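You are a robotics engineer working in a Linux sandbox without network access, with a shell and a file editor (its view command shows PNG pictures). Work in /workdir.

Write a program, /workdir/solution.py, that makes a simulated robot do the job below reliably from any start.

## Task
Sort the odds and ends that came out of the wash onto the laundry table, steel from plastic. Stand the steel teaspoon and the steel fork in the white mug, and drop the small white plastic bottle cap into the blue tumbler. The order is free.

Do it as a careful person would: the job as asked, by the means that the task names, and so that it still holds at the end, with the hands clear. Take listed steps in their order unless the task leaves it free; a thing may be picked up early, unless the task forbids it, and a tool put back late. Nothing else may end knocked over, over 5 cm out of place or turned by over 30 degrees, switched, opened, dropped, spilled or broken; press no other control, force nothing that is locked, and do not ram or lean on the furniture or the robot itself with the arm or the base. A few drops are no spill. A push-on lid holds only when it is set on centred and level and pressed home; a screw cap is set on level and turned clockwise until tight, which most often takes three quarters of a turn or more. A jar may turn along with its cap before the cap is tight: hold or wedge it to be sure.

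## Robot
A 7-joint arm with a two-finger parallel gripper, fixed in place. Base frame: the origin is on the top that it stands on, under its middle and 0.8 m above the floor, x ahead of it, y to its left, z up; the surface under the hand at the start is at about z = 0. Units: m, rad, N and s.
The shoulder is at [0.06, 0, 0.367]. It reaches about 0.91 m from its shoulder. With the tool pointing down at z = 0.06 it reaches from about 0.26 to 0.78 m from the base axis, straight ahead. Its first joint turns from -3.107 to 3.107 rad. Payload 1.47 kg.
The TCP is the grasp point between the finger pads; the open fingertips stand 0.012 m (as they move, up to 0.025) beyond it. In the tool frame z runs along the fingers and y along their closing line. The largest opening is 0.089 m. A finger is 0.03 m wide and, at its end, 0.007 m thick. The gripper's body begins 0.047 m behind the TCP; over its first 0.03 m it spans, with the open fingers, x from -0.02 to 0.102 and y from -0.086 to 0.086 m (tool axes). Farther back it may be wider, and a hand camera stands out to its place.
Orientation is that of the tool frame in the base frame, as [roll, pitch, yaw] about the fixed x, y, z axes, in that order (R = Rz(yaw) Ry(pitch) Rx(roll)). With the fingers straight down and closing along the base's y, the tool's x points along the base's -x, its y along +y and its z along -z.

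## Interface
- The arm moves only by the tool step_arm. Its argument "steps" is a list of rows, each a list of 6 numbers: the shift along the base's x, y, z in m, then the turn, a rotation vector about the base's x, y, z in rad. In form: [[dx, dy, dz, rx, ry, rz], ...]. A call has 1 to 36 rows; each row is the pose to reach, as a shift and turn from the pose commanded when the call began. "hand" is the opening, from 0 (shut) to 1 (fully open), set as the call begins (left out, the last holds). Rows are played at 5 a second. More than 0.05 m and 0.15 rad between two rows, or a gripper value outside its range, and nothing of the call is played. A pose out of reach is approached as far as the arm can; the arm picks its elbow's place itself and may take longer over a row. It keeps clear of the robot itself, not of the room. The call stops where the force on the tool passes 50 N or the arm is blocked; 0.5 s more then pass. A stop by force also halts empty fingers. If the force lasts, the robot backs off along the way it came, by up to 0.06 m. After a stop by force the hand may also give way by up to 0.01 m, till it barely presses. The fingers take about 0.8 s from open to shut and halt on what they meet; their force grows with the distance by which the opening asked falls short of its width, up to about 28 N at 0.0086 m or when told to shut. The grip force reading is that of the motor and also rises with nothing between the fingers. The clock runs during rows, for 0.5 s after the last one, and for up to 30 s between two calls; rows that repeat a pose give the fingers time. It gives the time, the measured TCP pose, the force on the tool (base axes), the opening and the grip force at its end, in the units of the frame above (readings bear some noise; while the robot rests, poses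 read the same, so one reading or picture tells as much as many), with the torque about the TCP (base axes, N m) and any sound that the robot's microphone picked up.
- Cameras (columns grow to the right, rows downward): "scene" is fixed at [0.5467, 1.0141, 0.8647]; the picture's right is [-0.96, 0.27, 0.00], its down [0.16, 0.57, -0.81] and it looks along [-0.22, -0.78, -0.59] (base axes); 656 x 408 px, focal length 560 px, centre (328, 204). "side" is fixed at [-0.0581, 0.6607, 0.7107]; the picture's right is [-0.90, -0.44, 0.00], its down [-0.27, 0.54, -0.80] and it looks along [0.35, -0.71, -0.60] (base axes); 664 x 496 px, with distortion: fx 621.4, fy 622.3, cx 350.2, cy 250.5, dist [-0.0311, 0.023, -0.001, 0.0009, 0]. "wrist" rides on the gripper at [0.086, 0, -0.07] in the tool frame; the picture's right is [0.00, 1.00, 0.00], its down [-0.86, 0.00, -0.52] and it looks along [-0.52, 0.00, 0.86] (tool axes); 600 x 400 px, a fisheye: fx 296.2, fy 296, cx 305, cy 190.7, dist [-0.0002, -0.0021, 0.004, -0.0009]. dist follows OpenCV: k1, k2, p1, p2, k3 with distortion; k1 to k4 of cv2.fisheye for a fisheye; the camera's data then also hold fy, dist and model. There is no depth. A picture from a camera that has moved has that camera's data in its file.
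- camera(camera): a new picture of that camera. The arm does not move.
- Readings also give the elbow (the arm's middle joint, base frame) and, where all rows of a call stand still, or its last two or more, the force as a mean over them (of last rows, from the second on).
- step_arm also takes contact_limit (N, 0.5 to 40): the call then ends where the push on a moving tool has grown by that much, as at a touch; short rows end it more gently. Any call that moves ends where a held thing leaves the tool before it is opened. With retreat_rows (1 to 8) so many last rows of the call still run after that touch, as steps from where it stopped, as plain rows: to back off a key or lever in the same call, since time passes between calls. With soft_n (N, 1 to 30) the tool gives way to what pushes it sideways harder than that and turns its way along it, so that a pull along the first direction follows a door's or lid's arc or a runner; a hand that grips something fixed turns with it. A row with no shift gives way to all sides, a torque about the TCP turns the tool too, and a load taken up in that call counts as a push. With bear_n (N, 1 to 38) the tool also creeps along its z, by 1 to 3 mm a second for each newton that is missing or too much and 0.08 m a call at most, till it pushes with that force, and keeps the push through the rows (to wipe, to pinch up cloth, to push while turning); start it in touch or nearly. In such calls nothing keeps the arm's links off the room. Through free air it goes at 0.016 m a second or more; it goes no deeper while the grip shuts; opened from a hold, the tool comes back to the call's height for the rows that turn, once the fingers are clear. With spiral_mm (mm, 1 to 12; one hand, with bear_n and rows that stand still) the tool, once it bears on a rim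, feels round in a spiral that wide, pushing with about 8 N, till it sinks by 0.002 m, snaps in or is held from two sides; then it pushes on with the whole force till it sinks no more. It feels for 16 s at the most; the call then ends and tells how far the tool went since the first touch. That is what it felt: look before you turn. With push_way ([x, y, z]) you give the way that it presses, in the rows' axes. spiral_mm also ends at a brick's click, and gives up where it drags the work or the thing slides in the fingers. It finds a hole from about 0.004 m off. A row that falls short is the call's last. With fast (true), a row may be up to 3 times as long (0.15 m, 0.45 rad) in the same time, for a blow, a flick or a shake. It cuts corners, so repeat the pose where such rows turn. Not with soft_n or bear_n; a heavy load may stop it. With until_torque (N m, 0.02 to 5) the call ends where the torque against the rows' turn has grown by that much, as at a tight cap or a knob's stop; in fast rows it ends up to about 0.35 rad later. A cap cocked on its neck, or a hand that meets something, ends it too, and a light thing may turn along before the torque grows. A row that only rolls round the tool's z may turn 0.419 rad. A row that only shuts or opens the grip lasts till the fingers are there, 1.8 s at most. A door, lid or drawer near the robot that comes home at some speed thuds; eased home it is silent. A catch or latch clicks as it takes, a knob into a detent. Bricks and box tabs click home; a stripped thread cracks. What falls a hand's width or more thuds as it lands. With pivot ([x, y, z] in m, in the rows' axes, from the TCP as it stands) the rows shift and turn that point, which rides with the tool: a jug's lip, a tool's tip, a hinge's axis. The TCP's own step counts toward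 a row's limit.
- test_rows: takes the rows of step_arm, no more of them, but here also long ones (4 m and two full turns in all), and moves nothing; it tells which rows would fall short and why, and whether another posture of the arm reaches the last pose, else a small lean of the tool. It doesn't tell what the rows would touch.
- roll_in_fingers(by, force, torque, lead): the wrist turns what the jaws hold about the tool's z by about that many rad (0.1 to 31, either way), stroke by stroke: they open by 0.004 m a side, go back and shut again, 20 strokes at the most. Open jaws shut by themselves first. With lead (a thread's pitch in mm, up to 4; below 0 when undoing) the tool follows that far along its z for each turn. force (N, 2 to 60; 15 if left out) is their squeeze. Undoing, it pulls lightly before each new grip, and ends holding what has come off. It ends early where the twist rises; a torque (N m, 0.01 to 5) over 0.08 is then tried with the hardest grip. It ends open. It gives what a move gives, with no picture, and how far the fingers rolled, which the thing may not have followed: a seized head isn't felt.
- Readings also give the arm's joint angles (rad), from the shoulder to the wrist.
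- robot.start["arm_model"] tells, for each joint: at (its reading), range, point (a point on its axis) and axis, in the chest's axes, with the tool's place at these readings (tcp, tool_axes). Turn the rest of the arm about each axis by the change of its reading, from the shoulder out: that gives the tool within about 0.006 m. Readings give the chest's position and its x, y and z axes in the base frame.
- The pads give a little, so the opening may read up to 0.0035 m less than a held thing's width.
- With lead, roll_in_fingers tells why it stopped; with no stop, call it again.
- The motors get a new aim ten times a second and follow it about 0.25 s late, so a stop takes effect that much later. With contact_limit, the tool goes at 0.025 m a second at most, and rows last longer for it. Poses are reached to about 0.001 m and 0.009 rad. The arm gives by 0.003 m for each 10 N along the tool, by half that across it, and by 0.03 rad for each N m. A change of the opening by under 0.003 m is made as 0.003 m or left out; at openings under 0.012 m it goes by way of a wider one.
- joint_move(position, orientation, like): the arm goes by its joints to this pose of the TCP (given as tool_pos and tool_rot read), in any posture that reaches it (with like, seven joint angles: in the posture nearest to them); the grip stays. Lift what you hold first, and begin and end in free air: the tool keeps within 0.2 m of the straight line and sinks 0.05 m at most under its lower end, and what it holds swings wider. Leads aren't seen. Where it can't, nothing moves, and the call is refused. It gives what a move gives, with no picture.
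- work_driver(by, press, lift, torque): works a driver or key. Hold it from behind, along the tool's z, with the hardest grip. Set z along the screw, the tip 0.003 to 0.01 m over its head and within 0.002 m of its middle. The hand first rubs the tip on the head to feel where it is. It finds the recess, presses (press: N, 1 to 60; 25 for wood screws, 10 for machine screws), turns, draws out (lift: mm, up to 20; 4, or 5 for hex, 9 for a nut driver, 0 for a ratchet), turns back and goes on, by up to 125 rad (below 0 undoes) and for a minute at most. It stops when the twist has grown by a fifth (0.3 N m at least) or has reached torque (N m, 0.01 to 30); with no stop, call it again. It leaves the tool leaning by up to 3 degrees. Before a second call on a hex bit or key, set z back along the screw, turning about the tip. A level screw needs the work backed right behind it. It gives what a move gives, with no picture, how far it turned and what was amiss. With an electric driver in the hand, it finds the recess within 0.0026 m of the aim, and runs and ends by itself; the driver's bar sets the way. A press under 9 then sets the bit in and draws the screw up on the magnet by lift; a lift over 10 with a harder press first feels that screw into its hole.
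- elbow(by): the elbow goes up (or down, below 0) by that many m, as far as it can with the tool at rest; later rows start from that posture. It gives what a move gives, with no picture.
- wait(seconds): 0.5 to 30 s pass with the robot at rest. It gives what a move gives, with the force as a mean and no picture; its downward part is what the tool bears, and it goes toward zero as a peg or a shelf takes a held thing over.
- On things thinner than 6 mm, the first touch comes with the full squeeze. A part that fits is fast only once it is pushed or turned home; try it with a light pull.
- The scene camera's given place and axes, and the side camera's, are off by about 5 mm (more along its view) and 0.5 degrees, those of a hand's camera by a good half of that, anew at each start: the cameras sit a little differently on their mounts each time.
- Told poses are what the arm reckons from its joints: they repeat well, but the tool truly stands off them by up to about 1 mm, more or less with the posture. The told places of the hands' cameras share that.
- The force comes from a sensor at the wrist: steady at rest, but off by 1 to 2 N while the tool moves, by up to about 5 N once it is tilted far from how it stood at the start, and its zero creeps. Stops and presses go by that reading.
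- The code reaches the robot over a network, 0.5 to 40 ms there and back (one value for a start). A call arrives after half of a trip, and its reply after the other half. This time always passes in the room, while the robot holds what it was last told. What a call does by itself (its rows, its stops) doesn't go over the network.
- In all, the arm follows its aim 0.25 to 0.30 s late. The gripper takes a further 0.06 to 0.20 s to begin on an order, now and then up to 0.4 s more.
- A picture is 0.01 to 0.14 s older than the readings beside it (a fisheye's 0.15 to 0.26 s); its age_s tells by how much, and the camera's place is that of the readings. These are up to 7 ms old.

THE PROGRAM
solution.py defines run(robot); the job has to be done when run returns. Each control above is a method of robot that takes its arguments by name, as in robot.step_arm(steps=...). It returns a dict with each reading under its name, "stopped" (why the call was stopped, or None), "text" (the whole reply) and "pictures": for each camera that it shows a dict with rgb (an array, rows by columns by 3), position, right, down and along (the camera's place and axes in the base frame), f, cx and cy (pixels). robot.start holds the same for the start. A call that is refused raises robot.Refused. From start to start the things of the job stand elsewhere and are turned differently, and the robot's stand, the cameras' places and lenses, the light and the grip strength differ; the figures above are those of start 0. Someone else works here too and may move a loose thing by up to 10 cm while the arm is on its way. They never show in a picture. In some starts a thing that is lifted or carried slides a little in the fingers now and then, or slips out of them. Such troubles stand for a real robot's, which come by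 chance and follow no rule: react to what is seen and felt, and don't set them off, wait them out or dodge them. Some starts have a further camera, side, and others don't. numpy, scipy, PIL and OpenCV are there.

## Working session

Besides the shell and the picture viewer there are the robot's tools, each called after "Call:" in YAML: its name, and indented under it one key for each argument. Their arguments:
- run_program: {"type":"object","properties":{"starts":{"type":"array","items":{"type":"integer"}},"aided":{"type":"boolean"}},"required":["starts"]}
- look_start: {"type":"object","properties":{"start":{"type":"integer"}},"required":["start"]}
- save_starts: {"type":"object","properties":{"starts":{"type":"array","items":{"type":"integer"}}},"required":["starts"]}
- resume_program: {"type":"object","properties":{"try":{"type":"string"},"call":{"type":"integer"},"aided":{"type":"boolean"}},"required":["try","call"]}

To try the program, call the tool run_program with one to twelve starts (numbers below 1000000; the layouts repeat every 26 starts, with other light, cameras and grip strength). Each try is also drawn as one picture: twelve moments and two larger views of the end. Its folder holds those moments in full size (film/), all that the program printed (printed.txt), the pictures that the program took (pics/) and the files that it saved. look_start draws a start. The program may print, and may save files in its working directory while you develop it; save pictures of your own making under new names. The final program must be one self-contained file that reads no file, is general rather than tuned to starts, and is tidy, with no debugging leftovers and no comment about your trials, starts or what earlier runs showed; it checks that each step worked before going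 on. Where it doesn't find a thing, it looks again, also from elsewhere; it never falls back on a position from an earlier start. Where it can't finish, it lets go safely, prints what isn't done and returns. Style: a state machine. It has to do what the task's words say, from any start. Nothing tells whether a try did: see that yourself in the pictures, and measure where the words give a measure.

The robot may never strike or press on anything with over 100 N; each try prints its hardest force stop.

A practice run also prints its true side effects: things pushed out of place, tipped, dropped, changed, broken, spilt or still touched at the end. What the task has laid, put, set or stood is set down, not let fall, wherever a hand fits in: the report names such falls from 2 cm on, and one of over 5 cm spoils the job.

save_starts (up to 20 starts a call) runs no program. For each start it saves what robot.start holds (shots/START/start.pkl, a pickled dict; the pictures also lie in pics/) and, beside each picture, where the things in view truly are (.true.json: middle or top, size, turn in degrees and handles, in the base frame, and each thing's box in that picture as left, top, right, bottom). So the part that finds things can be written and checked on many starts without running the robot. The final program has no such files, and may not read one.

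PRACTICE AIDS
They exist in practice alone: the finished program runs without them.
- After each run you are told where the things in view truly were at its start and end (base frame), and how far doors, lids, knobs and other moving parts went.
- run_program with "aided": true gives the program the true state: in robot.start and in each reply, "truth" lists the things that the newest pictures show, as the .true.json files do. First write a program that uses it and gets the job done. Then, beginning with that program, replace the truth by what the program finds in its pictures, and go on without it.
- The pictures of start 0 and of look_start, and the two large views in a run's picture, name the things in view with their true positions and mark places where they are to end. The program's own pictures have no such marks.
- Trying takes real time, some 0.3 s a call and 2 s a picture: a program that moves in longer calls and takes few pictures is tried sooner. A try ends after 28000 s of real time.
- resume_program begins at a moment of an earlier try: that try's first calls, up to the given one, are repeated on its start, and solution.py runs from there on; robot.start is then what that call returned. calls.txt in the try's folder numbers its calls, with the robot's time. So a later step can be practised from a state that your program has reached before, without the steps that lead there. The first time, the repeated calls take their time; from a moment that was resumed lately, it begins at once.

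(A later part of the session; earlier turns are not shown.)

```bash
cd /workdir; cat src/d_vision.py
```

```text
# ---------------------------------------------------------------- seeing

def ramp(x, zero, one):
    return np.clip((x - zero) / (one - zero), 0, 1).astype(np.float32)


def sample(image, uv):
    """The image's values at pixel positions of any shape; zero outside of it."""
    flat = uv.reshape(-1, 2).astype(np.float32)
    rows = np.resize(flat, (len(flat) // 1024 + 1, 1024, 2))
    values = cv2.remap(image, rows[..., 0], rows[..., 1], cv2.INTER_LINEAR)
    return values.reshape(-1, *image.shape[2:])[:len(flat)].reshape(uv.shape[:-1] + image.shape[2:])


def tints(rgb):
    """Log colour ratios (red to green, blue to green) and log brightness."""
    log = np.log(np.asarray(rgb, np.float32) + 6)
    return np.stack([log[..., 0] - log[..., 1], log[..., 2] - log[..., 1]], -1), log.mean(-1)


class View:
    """One picture, with its lens, its colour classes and the parts of it that the robot hides."""

    def __init__(self, picture, robot_balls):
        self.rgb = np.ascontiguousarray(picture["rgb"][..., :3], np.uint8)
        self.position = np.array(picture["position"], float)
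        self.axes = np.array([picture["right"], picture["down"], picture["along"]], float)
        self.told = self.position, self.axes
        self.focal = np.array([picture["f"], picture.get("fy", picture["f"])])
        self.centre = np.array([picture["cx"], picture["cy"]])
        self.dist = np.array(picture.get("dist", np.zeros(5)), float)
        self.fisheye = picture.get("model") == "fisheye"
        self.open = self.unhidden(robot_balls)
        self.smooth = cv2.GaussianBlur(self.rgb.astype(np.float32), (0, 0), 0.7)
        hue, strength, value = np.moveaxis(cv2.cvtColor(self.smooth / 255, cv2.COLOR_RGB2HSV), -1, 0)
        lit = value > 0.08
        self.maps = {name: (mask & lit).astype(np.float32) for name, mask in {
            "wood": (hue > 22) & (hue < 55) & (strength > 0.28),
            "green": (hue > 100) & (hue < 200) & (strength > 0.12),
            "pink": (hue > 315) & (hue < 352) & (strength > 0.45)}.items()}

    def remount(self, offset):
        """Shifts and turns the camera from its told place, in its own axes."""
        position, axes = self.told
        self.position, self.axes = position + offset[:3] @ axes, Rotation.from_rotvec(offset[3:]).as_matrix().T @ axes

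    def project(self, P):
        x, y, z = np.moveaxis((P - self.position) @ self.axes.T, -1, 0)
        k = self.dist
        if self.fisheye:
            r = np.hypot(x, y) + 1e-12
            angle = np.arctan2(r, z)
            scale = angle * np.polyval([*k[3::-1], 1], np.minimum(angle, 1.4) ** 2) / r
            a, b = x * scale, y * scale
        else:
            a, b = x / np.maximum(z, 1e-3), y / np.maximum(z, 1e-3)
            r2 = a * a + b * b
            scale = np.polyval([k[4], k[1], k[0], 1], np.minimum(r2, 1))
            a, b = (a * scale + 2 * k[2] * a * b + k[3] * (r2 + 2 * a * a),
                    b * scale + 2 * k[3] * a * b + k[2] * (r2 + 2 * b * b))
        return np.stack([a, b], -1) * self.focal + self.centre

    def unhidden(self, balls, step=4):
        """1 where the picture shows neither the robot nor the lens's dark corners."""
        height, width = self.rgb.shape[:2]
        columns, rows = np.meshgrid(np.arange(step / 2, width, step), np.arange(step / 2, height, step))
        flat = (np.stack([columns, rows], -1) - self.centre) / self.focal
        r = np.linalg.norm(flat, axis=-1, keepdims=True) + 1e-9
        angle = r if self.fisheye else np.arctan(r)
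        rays = np.concatenate([flat / r * np.sin(angle), np.cos(angle)], -1) @ self.axes
        balls = np.vstack([balls, [(0.06, 0, z, 0.062 if z < 0.13 else 0.054) for z in np.arange(0.11, 0.4, 0.03)],
                           [(-0.1, 0.17, z, 0.038) for z in np.arange(0.11, 0.8, 0.03)]])
        to = balls[:, :3] - self.position
        distance = np.linalg.norm(to, axis=1)
        seen = distance > balls[:, 3] + 0.01
        spread = np.arcsin(balls[seen, 3] / distance[seen]) + 0.012
        hidden = (rays @ unit(to[seen]).T > np.cos(spread)).any(-1) | (angle[..., 0] > 1.05)
        crossings = (np.array(PLATE)[:, None, None] - self.position) / np.where(rays == 0, 1e-9, rays)
        enter, leave = crossings.min(0).max(-1), crossings.max(0).min(-1)
        hidden |= (enter < leave + 0.004) & (leave > 0)
        return cv2.resize((~hidden).astype(np.float32), (width, height), interpolation=cv2.INTER_NEAREST)

    def balance(self, room):
        """Adds the colour classes that depend on the light; the table's wood is the grey card."""
        u, v = np.meshgrid(np.arange(-0.2, 0.7, 0.01), room.wall - np.arange(0.01, TABLE_DEPTH, 0.01))
        uv = self.project(room.to_base(u, v))
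        wood = sample(self.smooth, uv)[sample(self.maps["wood"] * self.open, uv) > 0.9]
        wood_tint, wood_light = (np.median(x, 0) for x in tints(wood if len(wood) > 30 else [(150, 120, 70)]))
        tint, light = tints(self.smooth)
        red, blue = np.moveaxis(tint - (wood_tint - WOOD_TINT), -1, 0)
        # Glossy sides mirror the table, so both classes reach some way toward the wood's colour.
        warm = np.clip((red * WOOD_TINT[0] + blue * WOOD_TINT[1]) / (WOOD_TINT @ WOOD_TINT), 0, 0.3)
        self.maps["white"] = (ramp(np.hypot(red - warm * WOOD_TINT[0], blue - warm * WOOD_TINT[1]), 0.28, 0.12)
                              * ramp(light - wood_light, -1.25, -0.85))
        self.maps["blue"] = ramp(np.minimum(blue, (blue - red) / 1.6), 0.2, 0.4)
        self.maps["faint blue"] = ramp(blue, -0.3, 0.05) * ramp(blue - red, -0.5, -0.1)
        return self

    def without(self, things, grow=2):
        """The open part of the picture, less what these things cover."""
        covered = np.zeros(self.open.shape, np.uint8)
        for thing in things:
            hull = cv2.convexHull(np.clip(self.project(thing.points()), -2000, 2000).round().astype(np.int32))
            cv2.fillConvexPoly(covered, hull, 1)
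        return self.open * (1 - cv2.dilate(covered, np.ones((2 * grow + 1,) * 2, np.uint8)))

    def share_of(self, colour, P):
        """The share of each row of points that shows this colour, and the share that is in sight at all."""
        uv = self.project(P)
        seen = sample(self.open, uv)
        return (sample(self.maps[colour], uv) * seen).sum(-1) / (seen.sum(-1) + 1e-6), seen.mean(-1)

    def share_seen(self, thing, others=()):
        return sample(self.without(others), self.project(thing.points())).mean()

    def error_at(self, point):
        """How far off a place that is read from this view may be."""
        return 0.011 * np.sum((point - self.position) ** 2) / self.position[2]


def find_wall(views, near=None):
    """Angle and distance of the line where the wood meets the green wall, and how much of it was seen."""
    def best(angles, distances, gap):
        angle, distance, u = np.meshgrid(angles, distances, np.arange(-0.1, 0.9, 0.01), indexing="ij")
        line = heading(angle) * distance[..., None] + heading(angle + np.pi / 2) * u[..., None]
        votes = sum((1 if view.fisheye else 0.3)
                    * (sample(view.maps["wood"], view.project(line - gap * heading(angle)))
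                       * sample(view.maps["green"], view.project(line + gap * heading(angle)))).sum(-1)
                    for view in views)
        i, j = np.unravel_index(cv2.GaussianBlur(votes, (3, 3), 0).argmax(), votes.shape)
        return angles[i], distances[j], votes[i, j]

    angle, distance = near or best(np.radians(np.arange(-180, 180, 2.0)), np.arange(0.25, 0.7, 0.01), 0.02)[:2]
    return best(angle + np.radians(np.arange(-3, 3.1, 0.25)), distance + np.arange(-0.03, 0.031, 0.002), 0.005)


def find_tray(views, room):
    """The box, in table axes, round the pink tray, or None. It errs on the large side."""
    u, v = np.meshgrid(np.arange(-0.6, 0.9, 0.004), room.wall - np.arange(0, TABLE_DEPTH, 0.004))
    votes = looks = 1e-3
    for view in views:
        uv, weight = view.project(room.to_base(u, v, TRAY_HEIGHT)), 3 if view.fisheye else 1
        votes = votes + weight * sample(view.maps["pink"] * view.open, uv)
        looks = looks + weight * sample(view.open, uv)
    mask = cv2.morphologyEx(((votes > 0.4 * looks) & (looks > 0.5)).astype(np.uint8), cv2.MORPH_CLOSE, np.ones((5, 5)))
    count, labels, stats, _ = cv2.connectedComponentsWithStats(cv2.morphologyEx(mask, cv2.MORPH_OPEN, np.ones((3, 3))))
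    if count < 2 or stats[1:, cv2.CC_STAT_AREA].max() < 250:
        return None
    patch = labels == 1 + stats[1:, cv2.CC_STAT_AREA].argmax()
    return np.array([(u[patch].min() - 0.05, v[patch].min(), -1), (u[patch].max(), room.wall, TRAY_HEIGHT + 0.004)])


def fit_tray(views, room):
    """The tray's box with its two sides toward the work set where the best views show them."""
    box = room.tray.copy()
    for corner, axis, outward in ((1, 0, 1), (0, 1, -1)):
        edges = box[corner, axis] + outward * np.arange(-0.05, 0.04, 0.001)
        along = box[1 - corner, 1 - axis] - outward * np.linspace(-0.04, -0.17, 30)
        u, v = (edges[:, None], along)[::1 - 2 * axis]
        found = []
        for view in views:
            (foot, seen), (rim, _) = (view.share_of("pink", room.to_base(u, v, z)) for z in (0.005, TRAY_HEIGHT))
            if min(foot.max(), rim.max()) > 0.7:
                last = min(np.flatnonzero(foot > 0.5)[-1], np.flatnonzero(rim > 0.5)[-1])
                if last < len(edges) - 8 and seen[last:last + 8].min() > 0.4:
                    found.append((view.error_at(room.to_base(u, v).mean((0, 1))), edges[last]))
        if found:
            box[corner, axis] = np.median([edge for _, edge in sorted(found)[:3]]) + outward * 0.003
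    return box


def climb(score, start, steps):
    """Improves the parameters start on ever finer grids; score rates many sets of them at once."""
    best = np.array(start, float)
    grid = np.stack(np.meshgrid(*[np.arange(-2, 3)] * len(best)), -1).reshape(-1, len(best))
    grid = grid[np.argsort(np.abs(grid).sum(1), kind="stable")[:140]]
    for step in steps:
        trials = best + grid * step
        scores = score(trials, step[0])
        best = trials[scores.argmax()]
    return best, float(scores.max())


def outline_score(view, shape, at, lying, blur, mask, bleed=1.0):
    """How well the shape's colour fills its outline and stops there, from 0 to 1, for many places at once.

    bleed: by how many pixels the colour runs over the outline."""
    uv = view.project(shape.rings(at, lying))
    corner = np.take_along_axis(uv, (uv @ heading(np.linspace(0, 2 * np.pi, 24, endpoint=False))[:, :2].T)
                                .argmax(1)[..., None], 1)
    edge = np.roll(corner, -1, 1) - corner
    length = np.linalg.norm(edge, axis=-1)
    outward = (edge[..., ::-1] * (1, -1) / (length[..., None] + 1e-9))[:, :, None]
    rim = corner[:, :, None] + np.array([1 / 6, 1 / 2, 5 / 6])[:, None] * edge[:, :, None]
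    rim = rim + np.reshape(bleed, (-1, 1, 1, 1)) * outward
    middle = uv.mean(1)[:, None, None]
    pixels = view.focal[0] / np.linalg.norm(np.c_[at, np.zeros(len(at))] - view.position, axis=1)
    band = np.maximum(1.2, (blur + 0.0012) * pixels)[:, None, None, None]
    layers = np.dstack([view.maps[shape.colour], mask, view.maps.get("faint " + shape.colour, view.maps[shape.colour])])
    inside, outside = (sample(layers, rim + side * band * outward) for side in (-1, 1))
    core = np.max([sample(view.maps[shape.colour], rim + share * (middle - rim))
                   for share in ((0.2, 0.5) if shape.is_vessel else (0.7,))], 0)
    weight = length[..., None] * inside[..., 1] * outside[..., 1]
    total = np.maximum(weight.sum((1, 2)), 0.7 * 3 * length.sum(1))
    contrast = (weight * (inside - outside)[..., ::2].max(-1)).sum((1, 2)) / total
    filled = (weight * core).sum((1, 2)) / (weight.sum((1, 2)) + 1e-6)
    return contrast * (0.3 + 0.7 * filled)


def search_places(room, near, radius, step):
    u, v = np.meshgrid(np.arange(*TABLE_SPAN, step), room.wall - np.arange(0.01, TABLE_DEPTH, step))
    P = room.to_base(u, v).reshape(-1, 3)
    keep = room.on_table(P) & (np.hypot(P[:, 0], P[:, 1]) > 0.11)
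    if near is not None:
        keep &= np.linalg.norm(P[:, :2] - near, axis=1) < radius
    return P[keep, :2]


def find_round(view, room, shape, others=(), near=None, radius=0.15, may_lie=False):
    """The best fit of a mug, tumbler or cap in this view, or None."""
    step = shape.rim / 4
    mask = view.without(others)
    places = search_places(room, near, radius, step)
    found = []
    for lying in (False, True)[:1 + may_lie]:
        middles = np.c_[places, np.full(len(places), shape.rim if lying else 0.9 * shape.height)]
        probes = middles[:, None] + 0.75 * shape.rim * heading(np.arange(8) * np.pi / 4)
        trials = places[sample(view.maps[shape.colour] * mask, view.project(probes)).mean(1) > 0.4]
        trials = np.c_[trials, np.ones(len(trials))]
        if lying:
            trials = np.array([(*p, yaw) for p in trials[::2] for yaw in np.arange(12) * np.pi / 6])
        if not len(trials):
            continue

        def score(x, blur):
            return outline_score(view, shape, x[:, :2], x[:, 3] if lying else None, blur, mask, x[:, 2].clip(0, 2.5))

        scores = np.concatenate([score(trials[i:i + 2000], step) for i in range(0, len(trials), 2000)])
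        size = trials.shape[1]
        for _ in range(4 if lying else 2):
            start = trials[scores.argmax()]
            if scores.max() > 0.15:
                x = climb(score, start, np.outer((0.5, 0.2, 0.07, 0.03), (step, step, 3, 0.3)[:size]))[0]
                found.append(replace(shape, at=tuple(x[:2]), lying=x[3] if lying else None,
                                     score=float(score(x[None], shape.rim / 12)[0]) - 0.12 * lying))
            scores[np.linalg.norm((trials - start) * (1, 1, 0, 0.03)[:size], axis=1) < shape.rim] = -1
    return max(found, key=lambda thing: thing.score, default=None)


def find_ears(views, mug):
    """The ways in which the mug's handle may stand out: all that no view shows to be bare."""
    ways = np.linspace(0, 2 * np.pi, 24, endpoint=False)
    out, z, aside = (x.ravel() for x in np.meshgrid((0.058, 0.064), np.linspace(0.03, 0.068, 6), (-0.1, 0, 0.1)))
    P = np.r_[mug.at, 0] + heading(ways[:, None] + aside) * out[:, None] + z[:, None] * UP
    bare = np.zeros(len(ways), bool)
    for view in views:
        uv = view.project(P)
        seen = sample(view.without([mug]), uv) > 0.9
        white = (sample(view.maps["white"], uv) * seen).sum(1) / np.maximum(seen.sum(1), 1)
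        bare |= (seen.mean(1) > 0.6) & (white < 0.08)
    return tuple(ways[~bare])


class FlatMap:
    """The table from above as one view shows it, marked where something narrow differs from what lies round it."""

    def __init__(self, view, room, others, low, high, cell):
        self.room, self.low, self.cell = room, np.array(low), cell
        u, v = np.meshgrid(np.arange(low[0], high[0], cell), np.arange(low[1], high[1], cell))
        P = room.to_base(u, v, 0.002)
        uv = view.project(P)
        self.valid = ((sample(view.without(others), uv) > 0.9) & room.on_table(P)).astype(np.float32)
        rgb = sample(view.smooth, uv)
        if self.valid.any():
            nearest = distance_transform_edt(self.valid == 0, return_distances=False, return_indices=True)
            wide = cv2.blur(rgb * self.valid[..., None], (41, 41)) / (cv2.blur(self.valid, (41, 41))[..., None] + 1e-6)
            rgb = np.where(self.valid[..., None] > 0, rgb, wide[tuple(nearest)])
        ground = cv2.medianBlur(np.clip(rgb, 0, 255).astype(np.uint8), int(0.025 / cell) * 2 + 1)
        (tint, light), (ground_tint, ground_light) = tints(rgb), tints(ground)
        self.odd = self.valid * ramp(np.hypot(np.linalg.norm(tint - ground_tint, axis=-1),
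                                              0.4 * np.maximum(np.abs(light - ground_light) - 0.25, 0)), 0.05, 0.33)

    def read(self, P):
        return sample(np.dstack([self.odd, self.valid]), ((P @ self.room.axes.T)[..., :2] - self.low) / self.cell)


def stencil(shape, cell):
    """Points on and round a utensil, from its middle, and how far each is covered by it."""
    along, across = np.meshgrid(np.arange(-shape.length / 2 - 0.012, shape.length / 2 + 0.012, 0.0005),
                                np.arange(-0.022, 0.0221, 0.0005))
    on = shape.covers(along, across)
    near = distance_transform_edt(~on) * 0.0005 < 0.009
    soft = cv2.GaussianBlur(on.astype(np.float32), (0, 0), 0.7 * cell / 0.0005)
    pick = (slice(None, None, round(cell / 0.0005)),) * 2
    return tuple(x[pick][near[pick]] for x in (along, across, soft))


def stencil_match(marks, P, cover):
    """How well the marks at each row of points P match the stencil's cover, from 0 to 1."""
    odd, valid = np.moveaxis(marks.read(P), -1, 0)
    count = valid.sum(1, keepdims=True) + 1e-6
    a = valid * (odd - (valid * odd).sum(1, keepdims=True) / count)
    b = valid * (cover - (valid * cover).sum(1, keepdims=True) / count)
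    match = (a * b).sum(1) / np.sqrt(((a * a).sum(1) + 0.004 * count[:, 0]) * (b * b).sum(1) + 1e-9)
    return match * np.sqrt(np.minimum(1, (valid * cover).sum(1) / cover.sum() / 0.85))


def flat_score(flat, points, trials):
    """How well a utensil's stencil matches the map at each of these (x, y, yaw)."""
    along, across, cover = points
    P = (np.c_[trials[:, :2], np.zeros(len(trials))][:, None] + heading(trials[:, 2])[:, None] * along[:, None]
         + heading(trials[:, 2] + np.pi / 2)[:, None] * across[:, None])
    return stencil_match(flat, P, cover)


def find_utensil(view, room, shape, others=(), near=None, radius=0.15):
    """The best fit of a fork or spoon that lies flat on the table in this view, or None."""
    places = search_places(room, near, radius, 0.005)
    if not len(places):
        return None
    Q = places @ room.axes[:2, :2].T
    flat = FlatMap(view, room, others, Q.min(0) - 0.11, Q.max(0) + 0.11, 0.002)
    along, across, cover = stencil(shape, 0.002)
    weight = (cover - cover.mean()) / ((cover - cover.mean()) ** 2).sum()
    cells = tuple(((Q - flat.low) / flat.cell).round().astype(int).T[::-1])
    size = int(shape.length / 2 / flat.cell) + 10
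    trials, scores = [], []
    for yaw in np.radians(np.arange(0, 360, 5)):
        offset = (np.outer(along, heading(yaw)) + np.outer(across, heading(yaw + np.pi / 2))) @ room.axes[:2].T
        kernel = np.zeros((2 * size + 1,) * 2, np.float32)
        np.add.at(kernel, tuple((offset / flat.cell + size).round().astype(int).T[::-1]), weight)
        response = cv2.dilate(cv2.filter2D(flat.odd, -1, kernel, borderType=cv2.BORDER_CONSTANT), np.ones((3, 3)))[cells]
        top = np.argsort(-response)[:40]
        trials += [(*p, yaw) for p in places[top]]
        scores += list(response[top])
    trials, scores, found = np.array(trials), np.array(scores), []
    for _ in range(6):
        start = trials[scores.argmax()]
        found.append(climb(lambda x, _: flat_score(flat, (along, across, cover), x), start,
                           np.outer((1, 0.5), (0.002, 0.002, 0.03))))
        scores[(np.linalg.norm(trials[:, :2] - start[:2], axis=1) < 0.03) & (np.cos(trials[:, 2] - start[2]) > 0.8)] = -1
    x = max(found, key=lambda f: f[1])[0]
    return fit_utensil(view, room, replace(shape, at=tuple(x[:2]), yaw=x[2]), others)


def fit_utensil(view, room, guess, others=()):
    """Refines the place of a utensil."""
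    middle = (guess.middle @ room.axes.T)[:2]
    flat = FlatMap(view, room, others, middle - 0.14, middle + 0.14, 0.001)
    pixel = np.linalg.norm(guess.middle - view.position) / view.focal[0]
    points = stencil(guess, 0.001 if pixel < 0.0012 else 0.0015)
    x, score = climb(lambda x, _: flat_score(flat, points, x), (*guess.at, guess.yaw),
                     np.outer((1, 0.5, 0.2), (0.0015, 0.0015, 0.015)))
    return replace(guess, at=tuple(x[:2]), yaw=x[2], score=score)


def find(view, room, name, others, near=None, radius=0.15):
    """The thing of this name where the view clearly shows it, or None."""
    shape = SHAPES[name]
    if isinstance(shape, Utensil):
        fit = find_utensil(view, room, shape, others, near, radius)
    else:
        fit = find_round(view, room, shape, others, near, radius, may_lie=name == "tumbler")
    if fit is None or fit.score < {"tumbler": 0.5, "mug": 0.58, "cap": 0.8}.get(name, 0.74):
        return None
    fit = replace(fit, error=view.error_at(fit.middle) / view.share_seen(fit, others).clip(0.4, 1) ** 2)
    return replace(fit, ears=find_ears([view], fit)) if name == "mug" else fit


class Change:
    """What is new in and round a vessel: a map, level with its rim, of how two views from one place differ."""

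    def __init__(self, view, vessel, earlier_view, earlier_vessel):
        self.eye, self.vessel = view.position, vessel
        P = np.stack(np.meshgrid(*[np.arange(-160, 160) * 0.001] * 2, vessel.height), -1)[:, :, 0]
        then = earlier_vessel if has_moved(earlier_vessel, vessel) else vessel
        layers = []
        for v, at in ((view, vessel.at), (earlier_view, then.at)):
            uv = v.project(P + np.r_[at, 0])
            layers.append((np.dstack(tints(cv2.GaussianBlur(sample(v.smooth, uv), (0, 0), 1))), sample(v.open, uv) > 0.9))
        (now, now_seen), (before, before_seen) = layers
        valid = now_seen & before_seen
        self.step = now - before - (np.median((now - before)[valid], 0) if valid.any() else 0)
        odd = ramp(np.linalg.norm(self.step * (1, 1, 0.6), axis=-1), 0.05, 0.2)
        self.layers = np.dstack([odd * valid, valid]).astype(np.float32)

    def cells(self, P):
        """Where the lines of sight to these points cross the map, and whether the vessel's side leaves them free."""
        level = self.eye + (P - self.eye) * ((self.vessel.height - self.eye[2]) / (P[..., 2:] - self.eye[2]))
        offset = level[..., :2] - self.vessel.at
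        free = (P[..., 2] > self.vessel.height) | (np.linalg.norm(offset, axis=-1) < self.vessel.rim)
        return offset / 0.001 + 160, free

    def read(self, P):
        cells, free = self.cells(P)
        return sample(self.layers, cells) * free[..., None]


def find_standing(change, shape):
    """The best fit of a utensil that has been stood in the mug, and its score."""
    mug, points = change.vessel, np.array(stencil(shape, 0.002))
    along, across, cover = points[:, points[0] < shape.length / 2 - 0.065]      # the head is too deep in the dark

    def ends(x):
        foot = np.c_[x[:, :2], np.full(len(x), MUG_FLOOR)]
        return foot, foot + shape.length * (heading(x[:, 2]) * np.sin(x[:, 3:]) + UP * np.cos(x[:, 3:]))

    def score(x, _=None, pick=slice(None)):
        foot, top = ends(x)
        P = (foot[:, None] + (top - foot)[:, None] * (0.5 - along[pick, None] / shape.length)
             + heading(x[:, 2] + np.pi / 2)[:, None] * across[pick, None])
        at_rim = x[:, :2] + heading(x[:, 2])[:, :2] * np.tan(x[:, 3:]) * (mug.height - MUG_FLOOR)
        off_rim = np.abs(np.linalg.norm(at_rim - mug.at, axis=1) - (mug.rim - 0.005))
        inside = (np.linalg.norm(x[:, :2] - mug.at, axis=1) < mug.foot - 0.002) & (x[:, 3] > 0.2)
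        return (stencil_match(change, P, cover[pick]) * inside - 6 * np.maximum(0, off_rim - 0.003)
                - 0.5 * np.abs(x[:, 3] - RESTING_LEAN))

    feet = np.vstack([np.zeros(3), 0.015 * heading(np.arange(8) * np.pi / 4), 0.03 * heading(np.arange(16) * np.pi / 8)])
    rim = (mug.rim - 0.005) * heading(np.radians(np.arange(0, 360, 5)))
    foot, rest = (x.reshape(-1, 3) for x in np.broadcast_arrays(feet[:, None], rim))
    trials = np.c_[foot[:, :2] + mug.at, np.arctan2(*(rest - foot).T[1::-1]),
                   np.arctan2(np.linalg.norm(rest - foot, axis=1), mug.height - MUG_FLOOR)]
    starts = trials[np.argsort(-score(trials, pick=slice(None, None, 3)))[:5]]
    x, value = max((climb(score, start, np.outer((1, 0.5, 0.25), (0.003, 0.003, 0.04, 0.04))) for start in starts),
                   key=lambda fit: fit[1])
    return Standing(*(end[0] for end in ends(x[None]))), value


def floor_covered(change):
    """The share of the tumbler's dark floor that something light has come to cover."""
    x, y = np.meshgrid(*[np.linspace(-0.024, 0.024, 17)] * 2)
    P = np.stack([x, y, np.full_like(x, 0.016)], -1)[np.hypot(x, y) < 0.025] + np.r_[change.vessel.at, 0]
    odd, valid = change.read(P).T
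    lighter = sample(change.step.astype(np.float32), change.cells(P)[0])[:, 2] > 0.2
    return (odd * lighter).sum() / max(valid.sum(), 0.5 * len(P))
```

```bash
cd /workdir; cat src/a_arm.py src/b_room.py
```

```text
# ---------------------------------------------------------------- the arm

UP = np.array([0.0, 0.0, 1.0])


def unit(v):
    v = np.asarray(v, float)
    return v / np.linalg.norm(v, axis=-1, keepdims=True)


def heading(angle):
    """Level unit vector(s) at this angle from the base's x."""
    return np.stack([np.cos(angle), np.sin(angle), np.zeros_like(angle)], -1)


def turn(axis, angle):
    return Rotation.from_rotvec(np.asarray(axis, float) * angle).as_matrix()


def pose(position, axes):
    T = np.eye(4)
    T[:3, :3], T[:3, 3] = axes, position
    return T


def shifted(T, by):
    return pose(T[:3, 3] + by, T[:3, :3])


def apply(T, points):
    return points @ np.swapaxes(T[..., :3, :3], -1, -2) + (T[:3, 3] if T.ndim == 2 else T[..., None, :3, 3])


def tool_axes(z, y):
    return np.column_stack([np.cross(y, z), y, z])


# Balls that cover the links, as (link, x, y, z, radius) with all joints at zero; x, y, z from the shoulder.
LINK_BALLS = np.array([
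    (1, 0, 0.075, 0, 0.055), (1, 0, 0.075, 0.05, 0.055), (1, 0, 0.06, 0.105, 0.055),
    (1, 0, 0, 0.11, 0.055), (1, 0, 0, 0.17, 0.052),
    (2, 0.005, 0, 0.23, 0.052), (2, 0.052, 0.005, 0.293, 0.055),
    (3, 0.052, -0.065, 0.293, 0.052), (3, 0.02, -0.06, 0.345, 0.048), (3, -0.015, -0.04, 0.39, 0.048),
    (3, -0.025, 0, 0.42, 0.046), (3, -0.025, 0, 0.465, 0.044),
    (4, -0.025, -0.005, 0.51, 0.044), (4, -0.025, -0.04, 0.55, 0.042), (4, -0.025, -0.06, 0.595, 0.042),
    (4, -0.025, -0.06, 0.636, 0.044),
    (5, -0.025, 0.005, 0.636, 0.048), (5, -0.063, 0, 0.645, 0.048), (5, -0.101, 0, 0.64, 0.048),
    (5, -0.101, 0, 0.68, 0.044), (5, -0.101, 0, 0.72, 0.044)])

# Balls that cover the gripper's body, its camera and the block across from that, in the tool's frame.
BODY_BALLS = np.array(
    [(0, y, z, r) for y in (-0.018, 0.018) for z, r in ((-0.125, 0.038), (-0.098, 0.037))]
    + [(0, y, -0.074, 0.027) for y in (-0.032, 0, 0.032)]
    + [(-0.037, y, z, 0.022) for y in (-0.01, 0.01) for z in (-0.09, -0.115)]
    + [(0.088, y, -0.08, 0.021) for y in (-0.008, 0.008)] + [(0.055, 0, -0.105, 0.016)]
    + [(0, y, -0.15, 0.013) for y in (-0.04, 0.04)])

MAX_OPENING = 0.089


def finger_reach(opening):
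    """How far the fingertips stand beyond the TCP; they swing back as the jaws open."""
    return np.interp(opening, [0, 0.011, 0.022, 0.031, 0.044, 0.062, 0.075, 0.089],
                     [0.0244, 0.0251, 0.0254, 0.025, 0.0238, 0.0208, 0.0172, 0.012])


@lru_cache
def hand_balls(opening):
    """Balls that cover the whole gripper at this opening, in the tool's frame."""
    half, tip = opening / 2, finger_reach(opening)
    rows = []
    for side in (-1, 1):
        rows += [(x, side * (half + 0.0035), tip - 0.0035, 0.0035) for x in (-0.0115, 0, 0.0115)]
        rows += [(x, side * (half + 0.005), tip - back, 0.005) for x in (-0.01, 0.01) for back in (0.013, 0.023)]
        rows += [(x, side * (half + 0.007), tip - back, 0.008) for x in (-0.008, 0.008) for back in (0.035, 0.048)]
        rows += [(0, side * (half + 0.012), tip - 0.06, 0.016), (0, side * (half + 0.026), tip - 0.08, 0.017)]
    return np.vstack([rows, BODY_BALLS])


def lowest(T, opening, load=None):
    """The height of the lowest point of the hand and of its load, at one tool pose or many."""
    balls = hand_balls(opening) if load is None else np.vstack([hand_balls(opening), load])
    return (apply(T, balls[:, :3])[..., 2] - balls[:, 3]).min(-1)


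class Arm:
    """Forward and inverse kinematics for many postures at once."""

    def __init__(self, start):
        model, chest = start["arm_model"], np.array(start["chest position"])
        points, axes = np.array(model["point"]) + chest, unit(model["axis"])
        tool = pose(np.array(model["tcp"]) + chest,
                    Rotation.from_matrix(np.array(model["tool_axes"]).T).as_matrix())
        for i, angle in enumerate(model["at"]):
            R = turn(axes[i], -angle)
            back = pose(points[i] - R @ points[i], R)
            points[i + 1:], axes[i + 1:], tool = apply(back, points[i + 1:]), axes[i + 1:] @ R.T, back @ tool
        self.points, self.axes, self.tool, self.shoulder = points, axes, tool, points[0]
        self.low, self.high = (np.array(model["range"]) + [JOINT_MARGIN, -JOINT_MARGIN]).T
        self.cross = np.array([np.cross(np.eye(3), a) for a in axes])

    def frames(self, q):
        """The motion of each link from the zero posture: (postures, 7, 4, 4)."""
        q = np.atleast_2d(q)[..., None, None]
        R = np.eye(3) + np.sin(q) * self.cross + (1 - np.cos(q)) * (self.cross @ self.cross)
        F = np.zeros((len(q), 7, 4, 4))
        F[..., :3, :3], F[..., 3, 3] = R, 1
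        F[..., :3, 3] = self.points - np.einsum("nkij,kj->nki", R, self.points)
        for i in range(1, 7):
            F[:, i] = F[:, i - 1] @ F[:, i]
        return F

    def tool_pose(self, q):
        return self.frames(q)[:, 6] @ self.tool

    def link_balls(self, F):
        links = F[:, LINK_BALLS[:, 0].astype(int)]
        return np.einsum("nkij,kj->nki", links[..., :3, :3], LINK_BALLS[:, 1:4] + self.shoulder) + links[..., :3, 3]

    def solve(self, goals, q, steps=40):
        """Joint angles for the tool poses goals, by least change from q. Returns them and which ones fit."""
        q = np.clip(np.array(q, float), self.low, self.high)
        for step in range(steps + 1):
            F = self.frames(q)
            T = F[:, 6] @ self.tool
            spin = Rotation.from_matrix(goals[:, :3, :3] @ np.swapaxes(T[:, :3, :3], 1, 2)).as_rotvec()
            error = np.hstack([goals[:, :3, 3] - T[:, :3, 3], 0.2 * spin])
            size = np.linalg.norm(error, axis=1)
            if step == steps or size.max() < 1e-5:
                return q, size < 3e-4
            axes = np.einsum("nkij,kj->nki", F[..., :3, :3], self.axes)
            points = np.einsum("nkij,kj->nki", F[..., :3, :3], self.points) + F[..., :3, 3]
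            J = np.concatenate([np.cross(axes, T[:, None, :3, 3] - points), 0.2 * axes], 2)
            damping = (1e-6 + 0.05 * size ** 2)[:, None, None] * np.eye(6)
            change = (J @ np.linalg.solve(np.swapaxes(J, 1, 2) @ J + damping, error[..., None]))[..., 0]
            change *= np.minimum(1, 0.4 / (np.abs(change).max(1, keepdims=True) + 1e-9))
            q = np.clip(q + change, self.low, self.high)
# ---------------------------------------------------------------- the room, and ways through it

def box_gap(P, low, high):
    """Signed distance of points from an axis-parallel box."""
    d = np.maximum(np.asarray(low) - P, P - np.asarray(high))
    return np.linalg.norm(np.maximum(d, 0), axis=-1) + np.minimum(d.max(-1), 0)


def post_gap(P, xy, radius, top, bore=None):
    """Signed distance of points from an upright cylinder on the table, or with a bore from a tube."""
    r = np.hypot(P[..., 0] - xy[0], P[..., 1] - xy[1])
    out, over = r - radius if bore is None else np.maximum(r - radius, bore - r), P[..., 2] - top
    return np.hypot(np.maximum(out, 0), np.maximum(over, 0)) + np.minimum(np.maximum(out, over), 0)


def rod_gap(P, a, b, radius):
    along = np.clip((P - a) @ (b - a) / ((b - a) @ (b - a)), 0, 1)
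    return np.linalg.norm(P - a - along[..., None] * (b - a), axis=-1) - radius


def stand_gap(P):
    """Distance from the robot's own stand: plate, foot, column and camera pole."""
    return np.minimum.reduce([
        box_gap(P, *PLATE), post_gap(P, (0, 0), 0.1, 0.1), post_gap(P, (0.06, 0), 0.064, 0.115),
        post_gap(P, (0.06, 0), 0.052, 0.42), post_gap(P, (-0.1, 0.17), 0.035, 0.9),
        np.linalg.norm(P - (-0.06, 0.17, 0.74), axis=-1) - 0.1])


class Room:
    """What is known of the table and of the things on it. Table axes: u along the wall, v toward it."""

    def __init__(self, wall_angle, wall_distance):
        self.set_wall(wall_angle, wall_distance)
        self.tray = None
        self.things = {}
        self.standing = {}        # the utensils in the mug
        self.wood = np.zeros((2 * GRID_REACH,) * 2, bool)     # where bare table has been seen, over the base's x and y

    def set_wall(self, angle, distance):
        self.angle, self.wall = angle, distance
        self.axes = np.array([heading(angle + np.pi / 2), heading(angle), UP])

    def to_base(self, u, v, z=0.0):
        return np.stack(np.broadcast_arrays(u, v, z), -1) @ self.axes

    def on_table(self, P, margin=0.0):
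        """Whether points lie over the open table top, by this margin."""
        Q = P @ self.axes.T
        ok = ((Q[..., 1] < self.wall - margin) & (Q[..., 1] > self.wall - TABLE_DEPTH + margin)
              & (Q[..., 0] > TABLE_SPAN[0]) & (Q[..., 0] < TABLE_SPAN[1]))
        if self.tray is not None:
            ok &= box_gap(Q * (1, 1, 0), *self.tray) > margin
        return ok

    def wood_gap(self, P):
        """How far points lie, seen from above, inside the open wooden part of the table."""
        cells = (P[..., :2] / GRID_CELL + GRID_REACH).round().astype(int).clip(0, 2 * GRID_REACH - 1)
        return self.wood_depth[cells[..., 0], cells[..., 1]]

    def add_wood(self, shows_wood):
        """Widens the known wooden part by the table points for which shows_wood holds."""
        P = (np.stack(np.mgrid[:2 * GRID_REACH, :2 * GRID_REACH, :1], -1)[:, :, 0] - (GRID_REACH, GRID_REACH, 0)) * GRID_CELL
        self.wood |= shows_wood(P)
        for thing in self.things.values():
            self.wood |= thing.gap(P) < 0.01
        wood = cv2.morphologyEx(self.wood.astype(np.uint8), cv2.MORPH_CLOSE, np.ones((5, 5))) > 0
        wood &= self.on_table(P) & (box_gap(P + PLATE[0][2] * UP, *PLATE) > 0)
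        self.wood_depth = (distance_transform_edt(wood) - distance_transform_edt(~wood)) * GRID_CELL

    def landing_gap(self, P, skip=()):
        """How far points lie, seen from above, from places where a falling thing would do harm or be lost."""
        vessels = [self.things[name] for name in VESSELS if name in self.things and name not in skip]
        return np.minimum.reduce([self.wood_gap(P)] + [vessel.gap(P * (1, 1, 0)) for vessel in vessels])

    def furniture_gap(self, P):
        Q = P @ self.axes.T
        gaps = [self.wall - Q[..., 1], box_gap(Q, (-2, self.wall - 0.025, 0.325), (2, 2, 0.36)),
                box_gap(Q, (TABLE_SPAN[1], -0.3, -1), (2, 2, 0.2))]
        return np.minimum.reduce(gaps if self.tray is None else gaps + [box_gap(Q, *self.tray)])

    def things_gap(self, P, skip=()):
        """Distance from the loose things. One that is to be entered is named in skip with "in " before it."""
        gap = np.full(P.shape[:-1], 1.0)
        for name, thing in self.things.items():
            if name not in skip:
                gap = np.minimum(gap, thing.gap(P, hollow="in " + name in skip))
        for utensil in self.standing.values():
            gap = np.minimum(gap, utensil.handle_gap(P) - (0 if "in mug" in skip else 0.015))
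        return gap

    def gap(self, P, skip=()):
        return np.minimum.reduce([self.furniture_gap(P), stand_gap(P), self.things_gap(P, skip)])


class Planner:
    """Finds postures and joint paths that keep clear of the room and of the robot itself."""

    def __init__(self, arm, room):
        self.arm, self.room, self.random = arm, room, np.random.default_rng(0)
        self.whim = 0.0           # how much chance has a say, so that a new try differs from a failed one

    def hand_gap(self, T, opening, load=None, skip=(), berth=0.0):
        """Room to spare round the hand at the tool poses T. load: the balls of what it holds, given this berth."""
        balls = hand_balls(opening)
        P, radius, body = apply(T, balls[:, :3]), balls[:, 3], balls[:, 3] > 0.01
        gap = np.minimum.reduce([
            self.room.furniture_gap(P) - np.where(body, 0.010, 0.004), stand_gap(P) - STAND_MARGIN,
            self.room.things_gap(P, skip) - np.where(body, 0.008, 0.003), P[..., 2] - np.where(body, 0.006, -0.03)])
        gap = (gap - radius).min(-1)
        if load is not None:
            gap = np.minimum(gap, (self.room.gap(apply(T, load[:, :3]), skip) - load[:, 3] - berth).min(-1))
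        return gap

    def link_gap(self, F, opening):
        """Room to spare round the arm's links, and between them and the hand."""
        P, radius, link = self.arm.link_balls(F), LINK_BALLS[:, 4], LINK_BALLS[:, 0]
        room = np.minimum.reduce([self.room.furniture_gap(P), self.room.things_gap(P), P[..., 2]])
        room -= np.where(link >= 5, 0.015, 0.035)
        room[:, link >= 2] = np.minimum(room[:, link >= 2], stand_gap(P[:, link >= 2]) - STAND_MARGIN)
        hand = hand_balls(opening)
        hand = hand[hand[:, 3] > 0.0075]
        far = np.concatenate([P[:, link >= 4], apply(F[:, 6] @ self.arm.tool, hand[:, :3])], 1)
        far_radius = np.r_[radius[link >= 4], hand[:, 3]]
        near = link <= 2
        between = np.linalg.norm(far[:, :, None] - P[:, None, near], axis=-1) - far_radius[:, None] - radius[near]
        wrist = (link == 3) | (link == 4)
        folded = (np.linalg.norm(far[:, -len(hand):, None] - P[:, None, wrist], axis=-1)
                  - hand[:, 3, None] - radius[wrist])
        return np.minimum.reduce([(room - radius).min(1), between.min((1, 2)) - 0.005, folded.min((1, 2)) - 0.005])

    def travel_gaps(self, q, opening, load, landing):
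        """Each kind of room to spare that a posture on the way must have: (postures, kinds)."""
        F = self.arm.frames(q)
        T = F[:, 6] @ self.arm.tool
        gaps = [self.link_gap(F, opening), self.hand_gap(T, opening, load, berth=0.012),
                lowest(T, opening, load) - TRAVEL_HEIGHT,
                (self.arm.link_balls(F)[..., 2] - LINK_BALLS[:, 4]).min(1) - TRAVEL_HEIGHT]
        if load is not None:
            middle = apply(T, load[:, :3]).mean(1)
            gaps += [0.32 - middle[:, 2], middle @ self.room.axes[1] - self.room.wall + TABLE_DEPTH - 0.05]
            if landing:
                gaps += [0.3 * (0.23 - middle[:, 2]), 0.3 * (landing(middle) - 0.06)]
        return np.stack(gaps, 1)

    def seeds(self, goals):
        """A random posture with the elbow up, turned toward each goal."""
        n, wrist = len(goals), goals[:, :3, 3] - 0.25 * goals[:, :3, 2] - self.arm.shoulder
        spread = self.random.uniform(-1, 1, (n, 7))
        q = np.array([0, 0.2, 0, 2.3, 0, 0.7, 0]) + spread * (0.7, 0.6, 0.9, 0.5, 2.8, 1.0, 0)
        q[:, 4] *= self.random.choice([0.3, 1.0], n)
        q[:, 0] += np.arctan2(wrist[:, 1], wrist[:, 0]) - 0.7 * q[:, 2]
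        R = np.swapaxes(self.arm.tool_pose(q)[:, :3, :3], 1, 2) @ goals[:, :3, :3]
        q[:, 6] = np.arctan2(R[:, 1, 0] - R[:, 0, 1], R[:, 0, 0] + R[:, 1, 1])
        return q

    def options(self, lines, costs, near, opening, load=None, skip=(), tries=16, batch=60):
        """Ways to run one of these lines, each a row of tool poses from free air to the work; cheap ones first.

        Yields the index of the line, the postures along it and its cost."""
        if not len(lines):
            return
        lines = np.asarray(lines)
        spare = self.hand_gap(lines, opening, load, skip).min(1)
        costs = np.asarray(costs, float) + 60 * np.maximum(0, 0.012 - spare) + self.whim * self.random.random(len(lines))
        clear = [i for i in np.argsort(costs) if spare[i] > 0]
        for first in range(0, min(len(clear), 8 * batch), batch):
            index = np.repeat(clear[first:first + batch], tries)
            seeds = self.seeds(lines[index, -1])
            seeds[::tries] = near
            path, ok, spare = self.follow(lines[index], seeds, opening)
            index, path, spare = index[ok], path[ok], spare[ok]
            slack = np.minimum(path - self.arm.low, self.arm.high - path).min((1, 2), initial=1)
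            cost = (costs[index] + 25 * np.maximum(0, 0.03 - spare) + 2 * np.maximum(0, 0.25 - slack)
                    + (0.12 if load is None else 0.25) * np.linalg.norm(path[:, 0] - near, axis=1)
                    + 0.4 * np.abs(path[:, 0] - path[:, -1]).max(1) + 0.15 * np.abs(path[:, -1, 2]) + 0.08 * np.abs(path[:, -1, 4]))
            order = np.argsort(cost)
            for i in order[np.sort(np.unique(index[order], return_index=True)[1])]:
                yield index[i], path[i], cost[i]

    def follow(self, lines, seeds, opening):
        """The postures along each line, solved from its end backward; which lines work; their links' spare room."""
        path = np.repeat(seeds[:, None], lines.shape[1] + 1, 1)
        ok, spare = np.ones(len(lines), bool), np.ones(len(lines))
        for step in reversed(range(lines.shape[1])):
            if ok.any():
                last = step == lines.shape[1] - 1
                q, fits = self.arm.solve(lines[ok, step], path[ok, step + 1], 40 if last else 8)
                path[ok, step] = q
                spare[ok] = np.minimum(spare[ok], self.link_gap(self.arm.frames(q), opening))
                ok[ok] = fits & (spare[ok] > 0) & (last | (np.abs(q - path[ok, step + 1]).max(1) < 0.45))
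        return path[:, :-1], ok, spare

    def route(self, a, b, opening, load=None, landing=None, rounds=60):
        """Postures that lead from a to b, over the loose things, or None. Two trees grow toward each other.

        With landing, a measure like Room.landing_gap, the load keeps low and over the open table."""
        ends = np.array([a, b])
        tight = self.travel_gaps(ends, opening, load, landing)

        def advance(start, goal):
            """The share of each straight joint path that is free."""
            count = (np.abs(goal - start).max(1) / 0.04).astype(int) + 1
            which = np.repeat(np.arange(len(count)), count)
            share = np.concatenate([np.arange(1, n + 1) / n for n in count])
            q = start[which] + share[:, None] * (goal - start)[which]
            # An end that lies in a tight place may be left, with more room step by step.
            need = (tight + 0.03 * np.linalg.norm(q[:, None] - ends, axis=-1, keepdims=True)).min(1)
            blocked = (self.travel_gaps(q, opening, load, landing) < np.minimum(0, need) - 0.002).any(1)
            free = np.ones(len(count))
            np.minimum.at(free, which[blocked], share[blocked] - 1 / count[which[blocked]])
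            return free

        def nearest(tree, q):
            return np.linalg.norm((q[:, None] - [branch[-1] for branch in tree]) * JOINT_WEIGHT, axis=-1).argmin(1)

        def shorten(path):
            """The cheapest chain of free straight pieces through points of the path."""
            q = np.vstack([np.linspace(p, n, 3, endpoint=False) for p, n in zip(path, path[1:])] + [path[-1]])
            i, j = np.triu_indices(len(q), 1)
            length = np.zeros((len(q), len(q)))
            length[i, j] = ((np.linalg.norm((q[i] - q[j]) * JOINT_WEIGHT, axis=1) + 0.3)
                            * ((j == i + 1) | (advance(q[i], q[j]) == 1)))
            before, chain = dijkstra(length, indices=0, return_predecessors=True)[1], [len(q) - 1]
            while before[chain[0]] > 0:
                chain.insert(0, before[chain[0]])
            return q[chain]

        if advance(ends[:1], ends[1:])[0] == 1:
            return ends[1:]
        trees = [[[a]], [[b]]]
        for attempt in range(rounds):
            own, other = trees[attempt % 2], trees[1 - attempt % 2]
            aim = a + self.random.uniform(0, 1, (16, 1)) * (b - a)
            aim += self.random.normal(0, 0.3 + 0.02 * attempt, (16, 7))
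            roots = [own[i] for i in nearest(own, aim)]
            start = np.array([root[-1] for root in roots])
            aim = np.clip(start + unit(aim - start) * 0.8, self.arm.low, self.arm.high)
            new = [root + [p + 0.8 * share * (n - p)]
                   for root, p, n, share in zip(roots, start, aim, advance(start, aim)) if share > 0.15]
            if not new:
                continue
            own += new
            tips = np.array([branch[-1] for branch in new])
            partners = [other[i] for i in nearest(other, tips)]
            shares = advance(tips, np.array([branch[-1] for branch in partners]))
            paths = [np.array(mine + theirs[::-1]) for mine, theirs, share in zip(new, partners, shares) if share == 1]
            if paths:
                path = min(paths, key=lambda p: np.linalg.norm(np.diff(p, axis=0) * JOINT_WEIGHT, axis=1).sum())
                return shorten(path[::-1] if attempt % 2 else path)
        return None
```

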